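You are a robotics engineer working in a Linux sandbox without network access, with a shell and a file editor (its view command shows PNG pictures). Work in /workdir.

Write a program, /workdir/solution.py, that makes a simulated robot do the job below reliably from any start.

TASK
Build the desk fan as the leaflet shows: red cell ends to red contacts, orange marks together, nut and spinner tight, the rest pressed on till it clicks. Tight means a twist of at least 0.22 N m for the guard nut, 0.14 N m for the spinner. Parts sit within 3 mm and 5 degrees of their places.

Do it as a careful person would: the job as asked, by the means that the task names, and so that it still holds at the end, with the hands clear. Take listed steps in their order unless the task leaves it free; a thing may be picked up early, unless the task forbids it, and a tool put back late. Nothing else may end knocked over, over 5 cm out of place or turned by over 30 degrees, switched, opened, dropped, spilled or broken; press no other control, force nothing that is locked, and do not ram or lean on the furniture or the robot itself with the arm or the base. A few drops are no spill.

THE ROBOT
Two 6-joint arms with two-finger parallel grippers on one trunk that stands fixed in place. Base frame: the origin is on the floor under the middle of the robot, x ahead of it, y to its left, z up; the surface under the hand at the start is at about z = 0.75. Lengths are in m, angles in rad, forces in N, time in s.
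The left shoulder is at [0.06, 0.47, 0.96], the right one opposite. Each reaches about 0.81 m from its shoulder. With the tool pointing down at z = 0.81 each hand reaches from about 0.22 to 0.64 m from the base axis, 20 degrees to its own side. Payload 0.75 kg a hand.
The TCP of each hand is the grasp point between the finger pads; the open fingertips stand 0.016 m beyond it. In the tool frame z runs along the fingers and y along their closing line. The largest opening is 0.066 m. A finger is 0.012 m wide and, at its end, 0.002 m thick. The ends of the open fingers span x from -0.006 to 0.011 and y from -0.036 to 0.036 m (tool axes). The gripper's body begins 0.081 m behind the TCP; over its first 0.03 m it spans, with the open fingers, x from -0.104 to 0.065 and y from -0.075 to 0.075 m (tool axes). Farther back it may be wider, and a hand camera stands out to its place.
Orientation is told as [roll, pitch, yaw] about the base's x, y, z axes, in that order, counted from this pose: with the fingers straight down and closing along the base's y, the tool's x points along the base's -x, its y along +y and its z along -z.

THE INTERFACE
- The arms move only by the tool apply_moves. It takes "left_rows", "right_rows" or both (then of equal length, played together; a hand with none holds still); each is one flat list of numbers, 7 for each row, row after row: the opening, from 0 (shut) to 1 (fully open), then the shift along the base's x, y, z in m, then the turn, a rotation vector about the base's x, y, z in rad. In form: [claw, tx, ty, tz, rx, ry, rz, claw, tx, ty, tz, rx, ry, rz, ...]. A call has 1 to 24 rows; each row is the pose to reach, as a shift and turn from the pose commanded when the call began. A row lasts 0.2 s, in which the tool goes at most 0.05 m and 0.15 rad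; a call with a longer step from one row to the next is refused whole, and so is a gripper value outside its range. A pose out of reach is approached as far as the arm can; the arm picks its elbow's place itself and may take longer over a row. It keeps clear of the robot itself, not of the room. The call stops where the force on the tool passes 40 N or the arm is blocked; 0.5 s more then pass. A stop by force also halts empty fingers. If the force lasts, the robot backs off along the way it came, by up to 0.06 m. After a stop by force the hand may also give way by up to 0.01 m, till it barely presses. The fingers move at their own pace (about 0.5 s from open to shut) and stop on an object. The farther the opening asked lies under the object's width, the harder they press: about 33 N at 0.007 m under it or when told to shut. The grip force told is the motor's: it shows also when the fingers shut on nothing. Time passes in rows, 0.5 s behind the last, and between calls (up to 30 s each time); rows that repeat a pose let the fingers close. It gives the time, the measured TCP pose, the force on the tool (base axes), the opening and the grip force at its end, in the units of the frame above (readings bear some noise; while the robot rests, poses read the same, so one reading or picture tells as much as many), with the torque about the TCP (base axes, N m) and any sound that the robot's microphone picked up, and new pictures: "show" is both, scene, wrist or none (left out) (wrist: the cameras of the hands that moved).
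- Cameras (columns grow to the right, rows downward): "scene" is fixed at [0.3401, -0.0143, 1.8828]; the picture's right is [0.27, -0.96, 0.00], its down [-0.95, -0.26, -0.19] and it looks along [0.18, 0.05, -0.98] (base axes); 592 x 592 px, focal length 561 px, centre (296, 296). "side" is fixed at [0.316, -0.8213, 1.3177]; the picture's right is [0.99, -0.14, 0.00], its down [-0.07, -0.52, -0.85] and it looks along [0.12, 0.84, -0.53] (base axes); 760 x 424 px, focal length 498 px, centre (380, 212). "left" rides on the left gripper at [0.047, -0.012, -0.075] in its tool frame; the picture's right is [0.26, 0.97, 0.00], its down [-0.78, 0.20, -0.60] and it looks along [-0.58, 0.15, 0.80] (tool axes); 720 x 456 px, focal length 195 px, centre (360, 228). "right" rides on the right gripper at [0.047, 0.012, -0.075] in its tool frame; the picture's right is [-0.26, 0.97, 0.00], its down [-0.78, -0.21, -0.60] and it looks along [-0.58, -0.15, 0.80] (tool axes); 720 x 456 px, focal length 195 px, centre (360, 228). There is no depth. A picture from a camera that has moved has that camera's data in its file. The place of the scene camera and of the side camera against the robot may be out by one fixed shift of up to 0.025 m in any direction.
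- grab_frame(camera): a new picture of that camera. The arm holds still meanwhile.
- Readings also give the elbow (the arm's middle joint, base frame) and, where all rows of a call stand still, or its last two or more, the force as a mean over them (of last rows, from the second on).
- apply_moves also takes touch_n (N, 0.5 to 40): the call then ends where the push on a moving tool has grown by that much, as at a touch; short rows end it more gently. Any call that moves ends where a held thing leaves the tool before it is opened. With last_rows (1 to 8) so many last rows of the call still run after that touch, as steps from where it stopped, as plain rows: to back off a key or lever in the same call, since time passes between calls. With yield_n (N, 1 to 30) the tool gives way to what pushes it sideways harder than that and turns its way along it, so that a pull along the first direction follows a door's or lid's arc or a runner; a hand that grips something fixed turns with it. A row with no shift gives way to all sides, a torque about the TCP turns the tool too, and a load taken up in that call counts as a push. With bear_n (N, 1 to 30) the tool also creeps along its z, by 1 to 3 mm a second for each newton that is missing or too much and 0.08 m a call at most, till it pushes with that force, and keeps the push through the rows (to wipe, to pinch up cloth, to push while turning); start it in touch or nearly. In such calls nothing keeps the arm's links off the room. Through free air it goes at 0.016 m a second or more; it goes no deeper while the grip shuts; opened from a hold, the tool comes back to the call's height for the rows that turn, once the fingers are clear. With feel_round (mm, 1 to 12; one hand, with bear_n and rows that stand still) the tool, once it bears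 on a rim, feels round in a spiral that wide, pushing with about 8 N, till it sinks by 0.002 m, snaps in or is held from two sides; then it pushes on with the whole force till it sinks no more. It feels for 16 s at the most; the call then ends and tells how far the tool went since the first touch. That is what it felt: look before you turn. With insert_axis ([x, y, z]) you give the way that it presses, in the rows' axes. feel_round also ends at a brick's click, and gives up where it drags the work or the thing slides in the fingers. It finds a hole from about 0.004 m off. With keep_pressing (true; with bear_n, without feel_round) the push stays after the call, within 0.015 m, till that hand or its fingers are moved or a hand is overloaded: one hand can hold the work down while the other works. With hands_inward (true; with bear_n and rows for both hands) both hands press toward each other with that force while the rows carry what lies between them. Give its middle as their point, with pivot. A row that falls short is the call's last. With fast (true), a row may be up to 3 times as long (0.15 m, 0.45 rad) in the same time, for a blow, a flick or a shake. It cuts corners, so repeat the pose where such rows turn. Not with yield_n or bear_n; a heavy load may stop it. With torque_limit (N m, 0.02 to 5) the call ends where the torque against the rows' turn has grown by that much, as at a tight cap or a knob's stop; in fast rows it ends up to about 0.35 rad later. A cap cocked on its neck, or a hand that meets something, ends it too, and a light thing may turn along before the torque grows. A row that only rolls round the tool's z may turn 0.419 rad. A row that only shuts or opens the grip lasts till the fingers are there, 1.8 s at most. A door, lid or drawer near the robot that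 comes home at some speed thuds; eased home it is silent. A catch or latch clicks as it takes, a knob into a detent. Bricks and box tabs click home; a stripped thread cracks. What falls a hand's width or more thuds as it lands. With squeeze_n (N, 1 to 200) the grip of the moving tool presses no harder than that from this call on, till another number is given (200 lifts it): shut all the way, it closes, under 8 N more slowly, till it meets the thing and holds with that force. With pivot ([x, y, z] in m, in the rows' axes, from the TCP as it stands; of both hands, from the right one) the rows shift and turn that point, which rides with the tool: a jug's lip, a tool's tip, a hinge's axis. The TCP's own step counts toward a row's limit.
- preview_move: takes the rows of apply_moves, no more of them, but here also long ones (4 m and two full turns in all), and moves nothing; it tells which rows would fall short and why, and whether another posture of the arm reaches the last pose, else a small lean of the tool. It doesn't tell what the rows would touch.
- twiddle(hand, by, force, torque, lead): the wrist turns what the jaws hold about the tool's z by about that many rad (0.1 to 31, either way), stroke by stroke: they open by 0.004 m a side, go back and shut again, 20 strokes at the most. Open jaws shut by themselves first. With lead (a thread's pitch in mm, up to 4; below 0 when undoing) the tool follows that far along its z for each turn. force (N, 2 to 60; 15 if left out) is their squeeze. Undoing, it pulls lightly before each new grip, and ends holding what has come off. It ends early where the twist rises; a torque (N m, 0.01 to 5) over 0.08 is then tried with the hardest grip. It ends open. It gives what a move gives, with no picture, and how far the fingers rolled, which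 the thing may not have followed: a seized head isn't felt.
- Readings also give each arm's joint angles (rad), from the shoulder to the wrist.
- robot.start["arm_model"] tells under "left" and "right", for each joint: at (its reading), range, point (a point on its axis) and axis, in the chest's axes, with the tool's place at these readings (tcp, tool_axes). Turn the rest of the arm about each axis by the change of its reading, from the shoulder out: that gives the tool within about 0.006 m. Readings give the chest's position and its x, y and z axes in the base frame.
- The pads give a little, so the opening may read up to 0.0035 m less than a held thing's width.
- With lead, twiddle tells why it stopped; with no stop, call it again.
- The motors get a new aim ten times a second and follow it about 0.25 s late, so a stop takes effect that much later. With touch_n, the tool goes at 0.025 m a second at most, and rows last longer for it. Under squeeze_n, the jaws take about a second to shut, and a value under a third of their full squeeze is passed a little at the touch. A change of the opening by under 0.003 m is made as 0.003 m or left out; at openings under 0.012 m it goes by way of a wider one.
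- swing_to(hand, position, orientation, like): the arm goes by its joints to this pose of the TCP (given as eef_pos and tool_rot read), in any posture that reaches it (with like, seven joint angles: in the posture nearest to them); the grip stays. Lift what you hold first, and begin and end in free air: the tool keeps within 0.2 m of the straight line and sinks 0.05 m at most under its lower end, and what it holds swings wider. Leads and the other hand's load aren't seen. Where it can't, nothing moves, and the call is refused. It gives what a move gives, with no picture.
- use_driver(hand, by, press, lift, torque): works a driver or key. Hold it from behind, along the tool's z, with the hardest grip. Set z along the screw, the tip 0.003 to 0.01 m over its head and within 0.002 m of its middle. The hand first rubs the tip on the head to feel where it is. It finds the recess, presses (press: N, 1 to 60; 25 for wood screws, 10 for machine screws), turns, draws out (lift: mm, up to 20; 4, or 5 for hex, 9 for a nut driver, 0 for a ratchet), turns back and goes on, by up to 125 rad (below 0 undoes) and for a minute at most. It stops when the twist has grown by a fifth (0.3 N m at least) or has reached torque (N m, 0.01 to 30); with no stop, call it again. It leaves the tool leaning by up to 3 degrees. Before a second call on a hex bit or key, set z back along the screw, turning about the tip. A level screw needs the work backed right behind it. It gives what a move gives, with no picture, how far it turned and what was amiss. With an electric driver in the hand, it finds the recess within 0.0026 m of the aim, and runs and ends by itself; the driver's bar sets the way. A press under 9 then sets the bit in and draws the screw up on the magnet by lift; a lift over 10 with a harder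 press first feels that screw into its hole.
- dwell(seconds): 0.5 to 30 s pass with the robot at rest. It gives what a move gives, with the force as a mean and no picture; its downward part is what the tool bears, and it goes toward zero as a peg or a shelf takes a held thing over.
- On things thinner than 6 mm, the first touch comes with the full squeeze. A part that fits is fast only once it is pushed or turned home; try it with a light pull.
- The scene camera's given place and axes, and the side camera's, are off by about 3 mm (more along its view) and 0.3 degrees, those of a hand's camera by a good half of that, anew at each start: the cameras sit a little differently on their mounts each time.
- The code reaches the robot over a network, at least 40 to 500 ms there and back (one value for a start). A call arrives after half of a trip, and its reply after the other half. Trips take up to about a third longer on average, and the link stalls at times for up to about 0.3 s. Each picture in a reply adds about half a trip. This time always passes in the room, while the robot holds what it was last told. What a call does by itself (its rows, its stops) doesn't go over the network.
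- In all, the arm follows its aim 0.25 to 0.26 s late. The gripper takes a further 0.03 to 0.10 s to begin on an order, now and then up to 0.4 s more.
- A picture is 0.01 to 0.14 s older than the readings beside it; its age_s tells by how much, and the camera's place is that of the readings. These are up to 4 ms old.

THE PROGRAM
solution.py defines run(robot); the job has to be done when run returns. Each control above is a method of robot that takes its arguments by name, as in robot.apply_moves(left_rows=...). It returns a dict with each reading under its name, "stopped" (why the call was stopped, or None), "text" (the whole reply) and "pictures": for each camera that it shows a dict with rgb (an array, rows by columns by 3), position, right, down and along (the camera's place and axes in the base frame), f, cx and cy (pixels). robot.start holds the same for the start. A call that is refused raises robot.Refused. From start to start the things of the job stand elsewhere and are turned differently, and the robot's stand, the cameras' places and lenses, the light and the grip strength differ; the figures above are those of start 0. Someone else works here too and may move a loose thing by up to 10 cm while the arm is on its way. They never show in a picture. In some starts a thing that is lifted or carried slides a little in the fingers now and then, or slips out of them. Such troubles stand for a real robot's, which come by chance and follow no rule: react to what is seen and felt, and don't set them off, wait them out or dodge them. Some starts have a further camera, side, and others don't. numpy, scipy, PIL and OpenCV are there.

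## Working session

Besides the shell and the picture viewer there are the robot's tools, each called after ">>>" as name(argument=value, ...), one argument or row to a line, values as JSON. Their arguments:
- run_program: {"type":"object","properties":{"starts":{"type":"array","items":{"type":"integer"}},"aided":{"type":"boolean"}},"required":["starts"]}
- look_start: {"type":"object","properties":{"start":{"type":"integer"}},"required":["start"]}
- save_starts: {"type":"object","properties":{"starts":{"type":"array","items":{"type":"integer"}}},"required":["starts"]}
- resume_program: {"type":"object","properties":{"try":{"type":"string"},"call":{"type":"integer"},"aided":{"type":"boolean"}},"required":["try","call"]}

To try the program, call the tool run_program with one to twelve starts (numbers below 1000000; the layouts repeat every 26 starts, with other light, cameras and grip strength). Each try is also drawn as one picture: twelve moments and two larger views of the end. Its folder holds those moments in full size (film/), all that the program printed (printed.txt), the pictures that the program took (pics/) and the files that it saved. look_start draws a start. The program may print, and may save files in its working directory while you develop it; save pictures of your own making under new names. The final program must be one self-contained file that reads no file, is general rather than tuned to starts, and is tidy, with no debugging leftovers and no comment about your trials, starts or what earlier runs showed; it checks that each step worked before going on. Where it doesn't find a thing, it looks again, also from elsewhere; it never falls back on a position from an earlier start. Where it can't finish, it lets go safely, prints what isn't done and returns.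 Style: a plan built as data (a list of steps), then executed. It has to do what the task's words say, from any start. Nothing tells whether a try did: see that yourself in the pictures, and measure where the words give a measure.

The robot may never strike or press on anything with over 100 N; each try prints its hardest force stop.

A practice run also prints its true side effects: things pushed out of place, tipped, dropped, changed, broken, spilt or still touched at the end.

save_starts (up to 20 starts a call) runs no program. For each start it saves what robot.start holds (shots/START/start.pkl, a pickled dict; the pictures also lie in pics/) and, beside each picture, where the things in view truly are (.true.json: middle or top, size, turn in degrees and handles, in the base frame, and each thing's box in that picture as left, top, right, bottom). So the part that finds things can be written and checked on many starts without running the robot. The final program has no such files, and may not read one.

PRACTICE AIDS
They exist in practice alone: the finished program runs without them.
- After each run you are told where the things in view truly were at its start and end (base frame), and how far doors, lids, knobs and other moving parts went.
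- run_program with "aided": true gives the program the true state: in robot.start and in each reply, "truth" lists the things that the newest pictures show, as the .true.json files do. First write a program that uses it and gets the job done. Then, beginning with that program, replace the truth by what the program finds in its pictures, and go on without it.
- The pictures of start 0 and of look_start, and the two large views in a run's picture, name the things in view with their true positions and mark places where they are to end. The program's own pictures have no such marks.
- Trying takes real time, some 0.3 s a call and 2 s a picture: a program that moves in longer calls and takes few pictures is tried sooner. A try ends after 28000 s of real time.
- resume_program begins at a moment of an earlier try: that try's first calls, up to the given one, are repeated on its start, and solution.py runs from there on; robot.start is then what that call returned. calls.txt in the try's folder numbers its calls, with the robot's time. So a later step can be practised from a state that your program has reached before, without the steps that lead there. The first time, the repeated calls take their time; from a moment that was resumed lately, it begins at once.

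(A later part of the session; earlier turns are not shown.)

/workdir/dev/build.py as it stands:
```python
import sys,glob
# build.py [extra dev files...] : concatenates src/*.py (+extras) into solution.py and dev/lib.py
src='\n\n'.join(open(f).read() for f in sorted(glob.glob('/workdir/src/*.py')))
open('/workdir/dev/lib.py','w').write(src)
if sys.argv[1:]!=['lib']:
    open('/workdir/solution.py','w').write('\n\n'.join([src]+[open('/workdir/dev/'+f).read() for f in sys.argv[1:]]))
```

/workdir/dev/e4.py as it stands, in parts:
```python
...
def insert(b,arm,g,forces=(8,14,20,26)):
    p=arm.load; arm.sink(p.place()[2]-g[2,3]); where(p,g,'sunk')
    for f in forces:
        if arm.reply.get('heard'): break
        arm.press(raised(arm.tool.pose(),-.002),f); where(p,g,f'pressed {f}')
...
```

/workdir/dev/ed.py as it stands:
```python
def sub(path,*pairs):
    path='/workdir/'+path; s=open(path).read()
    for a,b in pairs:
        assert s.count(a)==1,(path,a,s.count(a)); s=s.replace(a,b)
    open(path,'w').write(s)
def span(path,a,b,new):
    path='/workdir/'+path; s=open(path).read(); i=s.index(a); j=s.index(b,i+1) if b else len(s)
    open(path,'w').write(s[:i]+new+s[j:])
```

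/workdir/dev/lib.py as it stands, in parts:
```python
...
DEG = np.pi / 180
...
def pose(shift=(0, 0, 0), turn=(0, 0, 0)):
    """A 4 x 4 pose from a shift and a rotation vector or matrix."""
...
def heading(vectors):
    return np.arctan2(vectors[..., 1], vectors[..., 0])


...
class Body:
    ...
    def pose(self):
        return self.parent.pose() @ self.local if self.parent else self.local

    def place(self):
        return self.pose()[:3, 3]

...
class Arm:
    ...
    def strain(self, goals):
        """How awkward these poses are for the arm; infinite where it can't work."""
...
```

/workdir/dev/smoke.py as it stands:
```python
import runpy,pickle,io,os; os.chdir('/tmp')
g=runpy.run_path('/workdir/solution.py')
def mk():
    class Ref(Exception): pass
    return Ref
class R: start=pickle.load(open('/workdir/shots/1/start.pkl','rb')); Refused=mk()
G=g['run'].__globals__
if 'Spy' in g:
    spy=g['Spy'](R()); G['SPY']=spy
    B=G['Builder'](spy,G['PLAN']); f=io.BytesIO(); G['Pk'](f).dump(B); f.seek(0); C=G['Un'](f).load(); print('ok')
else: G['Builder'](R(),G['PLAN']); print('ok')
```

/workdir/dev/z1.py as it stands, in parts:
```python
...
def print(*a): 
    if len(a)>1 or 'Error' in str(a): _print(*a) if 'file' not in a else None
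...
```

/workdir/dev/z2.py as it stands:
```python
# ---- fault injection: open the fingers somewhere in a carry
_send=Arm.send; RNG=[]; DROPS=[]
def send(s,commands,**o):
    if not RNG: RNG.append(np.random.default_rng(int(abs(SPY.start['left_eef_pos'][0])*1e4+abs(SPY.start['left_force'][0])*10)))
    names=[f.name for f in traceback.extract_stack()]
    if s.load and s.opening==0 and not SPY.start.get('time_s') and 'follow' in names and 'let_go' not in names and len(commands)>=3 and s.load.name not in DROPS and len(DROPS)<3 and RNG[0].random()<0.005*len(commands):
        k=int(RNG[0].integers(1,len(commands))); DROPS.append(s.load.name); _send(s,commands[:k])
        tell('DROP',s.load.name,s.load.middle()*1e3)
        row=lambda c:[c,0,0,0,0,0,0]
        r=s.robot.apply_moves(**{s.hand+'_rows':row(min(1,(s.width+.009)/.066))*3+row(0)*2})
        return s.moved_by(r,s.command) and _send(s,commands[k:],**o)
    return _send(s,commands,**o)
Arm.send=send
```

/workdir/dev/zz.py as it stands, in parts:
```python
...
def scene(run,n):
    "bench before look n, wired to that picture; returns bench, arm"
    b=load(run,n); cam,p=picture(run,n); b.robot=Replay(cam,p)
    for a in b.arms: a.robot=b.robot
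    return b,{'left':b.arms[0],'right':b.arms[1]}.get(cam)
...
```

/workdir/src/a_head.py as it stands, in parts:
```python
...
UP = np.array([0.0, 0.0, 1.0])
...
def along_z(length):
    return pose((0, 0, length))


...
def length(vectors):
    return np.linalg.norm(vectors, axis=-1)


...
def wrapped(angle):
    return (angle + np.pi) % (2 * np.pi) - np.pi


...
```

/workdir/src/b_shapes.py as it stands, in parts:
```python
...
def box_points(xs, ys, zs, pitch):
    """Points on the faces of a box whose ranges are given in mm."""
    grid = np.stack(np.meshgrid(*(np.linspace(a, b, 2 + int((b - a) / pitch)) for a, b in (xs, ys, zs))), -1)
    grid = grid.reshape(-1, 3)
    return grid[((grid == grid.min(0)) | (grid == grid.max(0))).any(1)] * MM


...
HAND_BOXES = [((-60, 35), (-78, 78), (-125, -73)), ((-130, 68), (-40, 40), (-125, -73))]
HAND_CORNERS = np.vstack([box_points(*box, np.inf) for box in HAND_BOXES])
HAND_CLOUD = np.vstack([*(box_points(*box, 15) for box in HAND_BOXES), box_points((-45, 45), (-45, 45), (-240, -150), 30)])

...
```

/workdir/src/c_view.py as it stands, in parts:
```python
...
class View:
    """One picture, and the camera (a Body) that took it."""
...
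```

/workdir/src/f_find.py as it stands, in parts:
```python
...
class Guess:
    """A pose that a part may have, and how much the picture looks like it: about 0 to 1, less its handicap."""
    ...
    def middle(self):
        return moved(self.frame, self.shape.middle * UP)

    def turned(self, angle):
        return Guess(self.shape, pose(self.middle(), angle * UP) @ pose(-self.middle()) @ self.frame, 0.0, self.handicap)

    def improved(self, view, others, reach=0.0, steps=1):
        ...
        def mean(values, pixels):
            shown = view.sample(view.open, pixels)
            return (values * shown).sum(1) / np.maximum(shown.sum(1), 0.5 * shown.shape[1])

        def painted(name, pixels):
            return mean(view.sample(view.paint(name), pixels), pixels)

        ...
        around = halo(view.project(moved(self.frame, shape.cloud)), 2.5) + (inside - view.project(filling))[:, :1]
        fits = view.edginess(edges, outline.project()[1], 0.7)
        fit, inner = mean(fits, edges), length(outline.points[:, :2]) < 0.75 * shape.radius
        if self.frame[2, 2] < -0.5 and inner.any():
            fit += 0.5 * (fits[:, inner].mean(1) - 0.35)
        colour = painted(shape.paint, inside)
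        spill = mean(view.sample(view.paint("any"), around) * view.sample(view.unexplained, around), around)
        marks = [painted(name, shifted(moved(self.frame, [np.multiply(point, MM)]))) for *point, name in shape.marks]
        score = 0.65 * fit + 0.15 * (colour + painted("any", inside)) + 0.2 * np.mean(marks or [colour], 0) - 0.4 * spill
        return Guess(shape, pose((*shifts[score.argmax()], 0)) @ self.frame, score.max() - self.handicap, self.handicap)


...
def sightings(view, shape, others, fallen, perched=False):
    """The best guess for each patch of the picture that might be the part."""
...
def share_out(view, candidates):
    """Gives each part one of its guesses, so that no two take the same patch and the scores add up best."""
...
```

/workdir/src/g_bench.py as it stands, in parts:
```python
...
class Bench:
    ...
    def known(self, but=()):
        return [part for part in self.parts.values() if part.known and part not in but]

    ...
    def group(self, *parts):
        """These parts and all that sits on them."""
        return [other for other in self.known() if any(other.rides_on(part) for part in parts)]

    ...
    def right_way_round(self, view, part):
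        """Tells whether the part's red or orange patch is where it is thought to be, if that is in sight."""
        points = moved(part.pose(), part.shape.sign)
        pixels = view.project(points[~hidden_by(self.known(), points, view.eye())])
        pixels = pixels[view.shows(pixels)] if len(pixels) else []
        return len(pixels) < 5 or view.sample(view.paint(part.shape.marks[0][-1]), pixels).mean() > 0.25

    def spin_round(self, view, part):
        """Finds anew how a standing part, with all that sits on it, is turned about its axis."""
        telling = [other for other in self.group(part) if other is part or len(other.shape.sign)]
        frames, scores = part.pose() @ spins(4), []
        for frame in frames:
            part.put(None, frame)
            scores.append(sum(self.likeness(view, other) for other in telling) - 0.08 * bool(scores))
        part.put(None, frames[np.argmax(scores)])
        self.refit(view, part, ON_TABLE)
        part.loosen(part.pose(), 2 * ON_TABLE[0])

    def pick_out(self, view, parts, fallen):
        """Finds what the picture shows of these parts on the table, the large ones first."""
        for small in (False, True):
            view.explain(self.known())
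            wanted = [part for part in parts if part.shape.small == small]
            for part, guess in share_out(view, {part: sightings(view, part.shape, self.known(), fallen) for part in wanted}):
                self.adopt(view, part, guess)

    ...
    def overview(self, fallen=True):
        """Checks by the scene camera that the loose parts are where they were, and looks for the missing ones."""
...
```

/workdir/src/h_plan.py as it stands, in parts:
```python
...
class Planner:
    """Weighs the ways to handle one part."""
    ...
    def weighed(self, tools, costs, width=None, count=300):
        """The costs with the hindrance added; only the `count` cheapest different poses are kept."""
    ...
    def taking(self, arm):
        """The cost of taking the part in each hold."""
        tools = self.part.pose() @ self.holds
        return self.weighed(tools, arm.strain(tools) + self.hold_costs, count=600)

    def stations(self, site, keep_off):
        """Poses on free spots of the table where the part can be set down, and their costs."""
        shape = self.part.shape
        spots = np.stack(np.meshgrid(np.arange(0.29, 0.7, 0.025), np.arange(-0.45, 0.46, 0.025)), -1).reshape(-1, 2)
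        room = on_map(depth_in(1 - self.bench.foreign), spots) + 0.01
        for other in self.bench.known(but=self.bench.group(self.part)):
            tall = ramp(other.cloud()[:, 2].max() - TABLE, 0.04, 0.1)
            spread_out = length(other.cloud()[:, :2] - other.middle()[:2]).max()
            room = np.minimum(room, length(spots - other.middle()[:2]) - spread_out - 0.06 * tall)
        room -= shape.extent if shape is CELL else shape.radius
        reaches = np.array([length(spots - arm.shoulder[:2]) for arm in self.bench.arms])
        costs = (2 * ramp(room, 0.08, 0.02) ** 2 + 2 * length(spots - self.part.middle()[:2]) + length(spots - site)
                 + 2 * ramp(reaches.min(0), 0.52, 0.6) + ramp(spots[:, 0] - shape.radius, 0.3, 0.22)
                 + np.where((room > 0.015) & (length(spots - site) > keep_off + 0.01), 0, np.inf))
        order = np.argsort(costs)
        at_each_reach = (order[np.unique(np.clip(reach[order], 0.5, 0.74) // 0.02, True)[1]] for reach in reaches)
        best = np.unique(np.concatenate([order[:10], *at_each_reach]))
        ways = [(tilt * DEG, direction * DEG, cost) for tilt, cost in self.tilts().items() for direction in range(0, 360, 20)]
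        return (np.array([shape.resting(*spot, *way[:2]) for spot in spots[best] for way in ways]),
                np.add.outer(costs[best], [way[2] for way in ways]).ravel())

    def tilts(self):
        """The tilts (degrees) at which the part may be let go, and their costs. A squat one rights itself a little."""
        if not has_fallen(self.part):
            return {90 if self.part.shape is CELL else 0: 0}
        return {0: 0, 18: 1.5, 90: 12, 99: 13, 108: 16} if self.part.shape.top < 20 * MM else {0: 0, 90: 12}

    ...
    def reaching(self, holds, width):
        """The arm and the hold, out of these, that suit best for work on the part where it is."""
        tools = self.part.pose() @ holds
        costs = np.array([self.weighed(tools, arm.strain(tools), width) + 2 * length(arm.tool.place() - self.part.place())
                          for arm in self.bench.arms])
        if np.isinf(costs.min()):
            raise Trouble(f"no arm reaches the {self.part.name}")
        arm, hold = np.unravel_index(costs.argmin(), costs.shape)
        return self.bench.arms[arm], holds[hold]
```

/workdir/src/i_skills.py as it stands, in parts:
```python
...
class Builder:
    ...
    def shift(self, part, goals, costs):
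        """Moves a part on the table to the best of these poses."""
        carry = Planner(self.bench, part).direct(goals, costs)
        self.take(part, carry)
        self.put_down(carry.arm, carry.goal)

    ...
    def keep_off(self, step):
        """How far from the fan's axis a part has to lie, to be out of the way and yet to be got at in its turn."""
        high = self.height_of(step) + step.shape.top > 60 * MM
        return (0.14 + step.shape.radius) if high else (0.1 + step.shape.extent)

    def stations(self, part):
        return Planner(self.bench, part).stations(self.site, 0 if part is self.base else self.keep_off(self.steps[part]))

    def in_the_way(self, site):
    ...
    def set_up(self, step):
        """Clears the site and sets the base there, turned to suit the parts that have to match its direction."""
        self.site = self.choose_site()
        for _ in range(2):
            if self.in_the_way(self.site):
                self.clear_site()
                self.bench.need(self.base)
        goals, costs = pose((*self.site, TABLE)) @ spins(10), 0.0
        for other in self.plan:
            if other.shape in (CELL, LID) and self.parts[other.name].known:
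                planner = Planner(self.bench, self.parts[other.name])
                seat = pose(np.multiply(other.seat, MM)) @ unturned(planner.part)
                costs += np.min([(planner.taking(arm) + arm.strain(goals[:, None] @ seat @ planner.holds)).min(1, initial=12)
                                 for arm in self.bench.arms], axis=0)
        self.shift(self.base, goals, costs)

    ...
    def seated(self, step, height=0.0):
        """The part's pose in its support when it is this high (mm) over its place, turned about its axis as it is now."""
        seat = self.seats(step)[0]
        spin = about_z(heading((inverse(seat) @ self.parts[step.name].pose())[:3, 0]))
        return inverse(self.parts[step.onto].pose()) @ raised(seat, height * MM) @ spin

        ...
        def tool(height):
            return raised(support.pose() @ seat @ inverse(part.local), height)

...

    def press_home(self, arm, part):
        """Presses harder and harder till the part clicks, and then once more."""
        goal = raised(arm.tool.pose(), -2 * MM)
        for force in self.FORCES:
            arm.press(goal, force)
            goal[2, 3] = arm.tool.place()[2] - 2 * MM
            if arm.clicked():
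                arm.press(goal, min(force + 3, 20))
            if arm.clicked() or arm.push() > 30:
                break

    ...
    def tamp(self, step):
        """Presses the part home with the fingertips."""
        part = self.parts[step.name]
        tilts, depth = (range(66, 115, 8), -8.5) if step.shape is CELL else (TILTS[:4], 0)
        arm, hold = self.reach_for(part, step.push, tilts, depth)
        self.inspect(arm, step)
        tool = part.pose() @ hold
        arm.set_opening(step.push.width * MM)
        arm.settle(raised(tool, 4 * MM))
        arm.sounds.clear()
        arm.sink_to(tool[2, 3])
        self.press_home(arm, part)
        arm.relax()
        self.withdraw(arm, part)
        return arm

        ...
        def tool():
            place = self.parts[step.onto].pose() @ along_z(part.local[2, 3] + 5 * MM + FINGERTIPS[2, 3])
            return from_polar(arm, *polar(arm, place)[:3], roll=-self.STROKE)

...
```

```bash
cd /workdir && python - <<'E'
import sys; sys.path.insert(0,'dev')
from ed import *
sub('src/g_bench.py',('''        telling = [other for other in self.group(part) if other is part or len(other.shape.sign)]
''','''        telling = [other for other in self.group(part) if len(other.shape.sign)]
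'''),("Finds anew how a standing part, with all that sits on it, is turned about its axis.","Finds anew how a standing part is turned about its axis, by the patches of those that sit on it."))
E
python dev/build.py z0.py; cd dev; cat > t31.py <<'E'
from zz import *
b,_=scene('045_start165',273)
b.overview(); p=b.parts['base']; print(p.place()*1e3,heading(p.pose()[:3,0])/DEG,b.right_way_round(View(b.robot.r['pictures']['scene'],b.camera),b.parts['lid']))
E
python t31.py; head -30 t20.py
```

```text
[407.9 114.1 750.4] -74.11913912158246 True
import sys,time; sys.path.insert(0,'dev')
from truth import *; from lib import *
np.set_printoptions(precision=1,suppress=True,linewidth=200)
z=open('dev/z0.py').read(); exec(z[z.index('TRUE_NAMES'):z.index('class Spy')]); exec(z[z.index('def true_poses'):z.index('def true_pose(')])
class Fake:
    def grab_frame(s,camera): return s.start
def d(arm,T): v=polar(arm,T); return f"{v[1]*100:.0f}/{v[3]/DEG:.0f}/{v[4]/DEG:.0f}/{v[5]/DEG:.0f}".replace('-0','0')
class B(Builder):
    def take(s,p,c):
        s.p=p
        if c.cost>2 or not c.last or len(sys.argv)>2: s.txt+=f" {p.name.split()[0 if p.name.endswith('guard') else -1][:4]}{'' if c.last else '*'} {c.arm.hand[0]}{c.cost:.1f} {d(c.arm,p.pose()@c.hold)}>{d(c.arm,c.goal@c.hold)};"
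    def put_down(s,arm,g): s.p.put(None,g); s.n+=1
for i in eval(sys.argv[1]):
    R=Fake(); R.start=pickle.load(open(f'shots/{i}/start.pkl','rb')); w=B(R,PLAN); b=w.bench; w.txt=''; w.n=0; t0=time.time()
    for n,T in true_poses(things(i)):
        p=[p for p in b.missing() if n in p.name][0]; p.put(None,T); p.known=True
    v=View(R.start['pictures']['scene'],b.camera); v.open*=v.outside(c for a in b.arms for c in a.clouds())
    seen=from_above(v,cv2.erode(v.outside(p.cloud() for p in b.known()),np.ones((19,19))),TABLE)>.9
    b.foreign=cv2.morphologyEx(np.uint8(seen&(from_above(v,v.paint('green'),TABLE)<.5)),cv2.MORPH_OPEN,np.ones((4,4)))
    w.set_up.__func__; b.find=lambda p:0; w.set_up(PLAN[0])
    for st in PLAN[1:]:
        try: arm,seat=w.fetch(st)
        except Trouble as e: w.txt+=str(e); continue
        b.parts[st.name].put(b.parts[st.onto],seat)
    print(i,w.site*100,w.n,w.txt,round(time.time()-t0))
```

```bash
cd /workdir && cat src/a_head.py; python dev/build.py; awk 'length>120 {print FILENAME":"FNR": "length}' src/*.py; python - <<'E'
import ast,re,collections
s=open('solution.py').read(); t=ast.parse(s)
names=[n.name for n in ast.walk(t) if isinstance(n,(ast.FunctionDef,ast.ClassDef))]+[x.id for n in t.body if isinstance(n,ast.Assign) for x in ast.walk(n.targets[0]) if isinstance(x,ast.Name)]+[n.attr for n in ast.walk(t) if isinstance(n,ast.Attribute) and isinstance(n.ctx,ast.Store)]
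used=collections.Counter([n.id for n in ast.walk(t) if isinstance(n,ast.Name) and isinstance(n.ctx,ast.Load)]+[n.attr for n in ast.walk(t) if isinstance(n,ast.Attribute) and isinstance(n.ctx,ast.Load)])
print('unused',{n for n in names if not used[n]})
for f in ast.walk(t):
    if isinstance(f,ast.FunctionDef):
        u={n.id for n in ast.walk(f) if isinstance(n,ast.Name) and isinstance(n.ctx,ast.Load)}
        st={n.id for n in ast.walk(f) if isinstance(n,ast.Name) and isinstance(n.ctx,ast.Store)}|{a.arg for a in f.args.args}
        if st-u-{'_','self'}: print(f.name,st-u)
E
```

```text
"""Builds the desk fan of the leaflet with two arms.

The parts are found in the scene camera's picture. From then on one Kalman
filter keeps the poses of the parts and the errors of arms and cameras, fed by
the edges of the parts in every picture. PLAN, at the end, lists the steps.
"""
import copy
import re
from dataclasses import dataclass
from typing import Callable

import cv2
import numpy as np
from scipy.optimize import linear_sum_assignment
from scipy.spatial.transform import Rotation

MM = 1e-3
DEG = np.pi / 180
TABLE = 0.75
UP = np.array([0.0, 0.0, 1.0])
FULL_OPENING = 66 * MM


class Trouble(Exception):
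    """A step did not go as planned."""


# ---------------------------------------------------------------- geometry

def pose(shift=(0, 0, 0), turn=(0, 0, 0)):
    """A 4 x 4 pose from a shift and a rotation vector or matrix."""
    turn = np.asarray(turn, float)
    result = np.eye(4)
    result[:3, :3] = turn if turn.ndim == 2 else cv2.Rodrigues(turn)[0]
    result[:3, 3] = shift
    return result


def about_x(angle):
    return pose(turn=(angle, 0, 0))


def about_y(angle):
    return pose(turn=(0, angle, 0))


def about_z(angle):
    return pose(turn=(0, 0, angle))


def spins(step):
    """Turns all round z, `step` degrees apart."""
    return np.array([about_z(angle * DEG) for angle in range(0, 360, step)])


def along_z(length):
    return pose((0, 0, length))


def raised(frame, height):
    return along_z(height) @ frame


def inverse(frame):
    return pose(-frame[:3, :3].T @ frame[:3, 3], frame[:3, :3].T)


def moved(frame, points):
    return np.asarray(points) @ frame[:3, :3].T + frame[:3, 3]


def placed(frames, points):
    """The points as moved by each of several poses."""
    return points @ frames[:, :3, :3].transpose(0, 2, 1) + frames[:, None, :3, 3]


def difference(start, end):
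    """Shift and rotation vector from one pose to another, in base axes."""
    turn = Rotation.from_matrix(end[:3, :3] @ start[:3, :3].T).as_rotvec()
    return np.r_[end[:3, 3] - start[:3, 3], turn]


def adjoint(frame):
    """Maps a small motion in a frame's own axes to a twist in its parent's."""
    result = np.zeros((6, 6))
    result[:3, :3] = result[3:, 3:] = frame[:3, :3]
    result[:3, 3:] = np.cross(frame[:3, 3], frame[:3, :3].T).T
    return result


def spread(shift_mm, turn_deg):
    """Six standard deviations, each half given as one number or as three."""
    return np.r_[np.ones(3) * shift_mm * MM, np.ones(3) * turn_deg * DEG]


def length(vectors):
    return np.linalg.norm(vectors, axis=-1)


def heading(vectors):
    return np.arctan2(vectors[..., 1], vectors[..., 0])


def wrapped(angle):
    return (angle + np.pi) % (2 * np.pi) - np.pi


def angle_between(first, second):
    return np.arctan2(length(np.cross(first, second)), np.dot(first, second))


def circle(radius, z, count, x=0.0, y=0.0):
    angle = np.linspace(0, 2 * np.pi, count, endpoint=False)
    return np.c_[x + radius * np.cos(angle), y + radius * np.sin(angle), np.full(count, z)]


def ramp(value, low, high):
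    """0 at `low`, 1 at `high`, a straight line between."""
    return np.clip((value - low) / (high - low), 0, 1)
src/b_shapes.py:222: 123
src/f_find.py:48: 121
src/f_find.py:78: 121
src/g_bench.py:144: 125
src/h_plan.py:98: 126
src/h_plan.py:142: 122
src/i_skills.py:138: 121
src/i_skills.py:184: 125
src/i_skills.py:206: 122
unused {'wrapped', 'run'}
set_up {'step', '_'}
press_home {'part'}
```

```bash
cd /workdir && python - <<'E'
import sys; sys.path.insert(0,'dev')
from ed import *
sub('src/a_head.py',('''def wrapped(angle):
    return (angle + np.pi) % (2 * np.pi) - np.pi


''',''),('''def along_z(length):
    return pose((0, 0, length))''','''def along_z(distance):
    return pose((0, 0, distance))'''))
sub('src/b_shapes.py',('''HAND_CLOUD = np.vstack([*(box_points(*box, 15) for box in HAND_BOXES), box_points((-45, 45), (-45, 45), (-240, -150), 30)])''',
'''WRIST_CLOUD = box_points((-45, 45), (-45, 45), (-240, -150), 30)
HAND_CLOUD = np.vstack([*(box_points(*box, 15) for box in HAND_BOXES), WRIST_CLOUD])'''))
sub('src/f_find.py',('''        return Guess(self.shape, pose(self.middle(), angle * UP) @ pose(-self.middle()) @ self.frame, 0.0, self.handicap)''',
'''        turn = pose(self.middle(), angle * UP) @ pose(-self.middle())
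        return Guess(self.shape, turn @ self.frame, 0.0, self.handicap)'''),
('''        score = 0.65 * fit + 0.15 * (colour + painted("any", inside)) + 0.2 * np.mean(marks or [colour], 0) - 0.4 * spill
''','''        score = (0.65 * fit + 0.15 * (colour + painted("any", inside)) + 0.2 * np.mean(marks or [colour], 0)
                 - 0.4 * spill)
'''))
sub('src/g_bench.py',('''            wanted = [part for part in parts if part.shape.small == small]
            for part, guess in share_out(view, {part: sightings(view, part.shape, self.known(), fallen) for part in wanted}):
''','''            candidates = {part: sightings(view, part.shape, self.known(), fallen)
                          for part in parts if part.shape.small == small}
            for part, guess in share_out(view, candidates):
'''))
sub('src/h_plan.py',('''        ways = [(tilt * DEG, direction * DEG, cost) for tilt, cost in self.tilts().items() for direction in range(0, 360, 20)]
''','''        ways = [(tilt * DEG, direction * DEG, cost)
                for tilt, cost in self.tilts().items() for direction in range(0, 360, 20)]
'''),('''        costs = np.array([self.weighed(tools, arm.strain(tools), width) + 2 * length(arm.tool.place() - self.part.place())
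                          for arm in self.bench.arms])''','''        costs = np.array([self.weighed(tools, arm.strain(tools), width)
                          + 2 * length(arm.tool.place() - self.part.place()) for arm in self.bench.arms])'''))
sub('src/i_skills.py',('''        return Planner(self.bench, part).stations(self.site, 0 if part is self.base else self.keep_off(self.steps[part]))
''','''        keep_off = 0 if part is self.base else self.keep_off(self.steps[part])
        return Planner(self.bench, part).stations(self.site, keep_off)
'''),('''                costs += np.min([(planner.taking(arm) + arm.strain(goals[:, None] @ seat @ planner.holds)).min(1, initial=12)
                                 for arm in self.bench.arms], axis=0)
        self.shift(self.base, goals, costs)''','''                tools = goals[:, None] @ seat @ planner.holds
                efforts = [planner.taking(arm) + arm.strain(tools) for arm in self.bench.arms]
                costs += np.min(efforts, axis=(0, 2), initial=12)
        self.shift(self.parts[step.name], goals, costs)'''),
('''"""The part's pose in its support when it is this high (mm) over its place, turned about its axis as it is now."""''','''"""The part's pose in its support, this high (mm) over its place and turned about its axis as it is now."""'''),
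("def press_home(self, arm, part):","def press_home(self, arm):"))
s=open('src/i_skills.py').read().replace("self.press_home(arm, part)","self.press_home(arm)"); open('src/i_skills.py','w').write(s)
E
awk 'length>120 {print FILENAME":"FNR": "length}' src/*.py
python - <<'E'
import glob,re,collections
tot=collections.Counter(); no=collections.defaultdict(list); F=collections.defaultdict(list)
for f in sorted(glob.glob('/workdir/runs/04[45]_*/log.txt')):
    for sec in re.split(r'@ \d+ == ',open(f).read())[1:]:
        name=sec.split(' t=')[0]; ins=re.findall(r'inspect \w+ \[(.*?)\].*(\[.*\])\n',sec)
        if not ins or name in('deep guard','guard nut','propeller','spinner'): continue
        tot[name]+=1
        for m in re.finditer(r"F=\[.*?, .*?, (.*?)\].*heard.*(snap|click)",sec): F[name].append(round(float(m[1])))
        if ins[-1][1]=='[]': no[name].append((f[-11:-8],ins[-1][0].split()[1],max(float(x) for x in re.findall(r"F=\[.*?, .*?, (.*?)\]",sec))))
for k in tot: print(k,tot[k],no[k],sorted(F[k]))
E
```

```text
first cell 24 [('149', '0.5', 35.3)] [8, 9, 9, 9, 9, 9, 9, 9, 10, 10, 10, 10, 10, 11, 11, 11, 12, 13, 13, 14, 14, 16, 18]
second cell 23 [('118', '0.1', 29.8), ('155', '-0.9', 33.7), ('164', '0.2', 30.8), ('165', '0.2', 32.1), ('174', '-0.1', 30.6)] [8, 9, 9, 9, 9, 10, 10, 10, 10, 11, 12, 12, 13, 15, 15, 15, 16, 19]
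lid 23 [] [17, 17, 17, 18, 18, 18, 18, 18, 18, 18, 19, 19, 19, 19, 20, 20, 20, 20, 20, 20, 20, 21, 21]
speed wheel 23 [('165', '-1.4', 33.3)] [14, 16, 16, 17, 17, 17, 17, 17, 17, 17, 18, 18, 18, 18, 18, 18, 18, 19, 21, 21, 23, 26]
column 23 [] [16, 16, 17, 17, 18, 18, 18, 18, 18, 19, 19, 19, 19, 19, 19, 20, 20, 20, 20, 21, 21, 22, 22]
motor pod 23 [] [16, 17, 18, 19, 20, 24, 24, 24, 24, 25, 25, 25, 26, 26, 27, 27, 27, 28, 28, 28, 28, 30, 31]
domed guard 23 [('174', '-6.3', 24.5)] [19, 22, 23, 23, 24, 24, 24, 24, 26, 27, 27, 27, 28, 28, 28, 28, 29, 29, 30, 30, 31, 34]
hub cap 23 [('174', '-1.9', 36.4)] [-2, -1, -1, 11, 12, 14, 15, 15, 15, 17, 18, 18, 19, 19, 20, 21, 21, 21, 22, 22, 22, 23, 24]
```

```bash
cd /workdir && python dev/build.py z0.py z2.py; python dev/smoke.py; du -sh runs; df -h /workdir | tail -1
```

```text
ok
7.8G	runs
/dev/vda        252G  9.6G   72G  12% /
```

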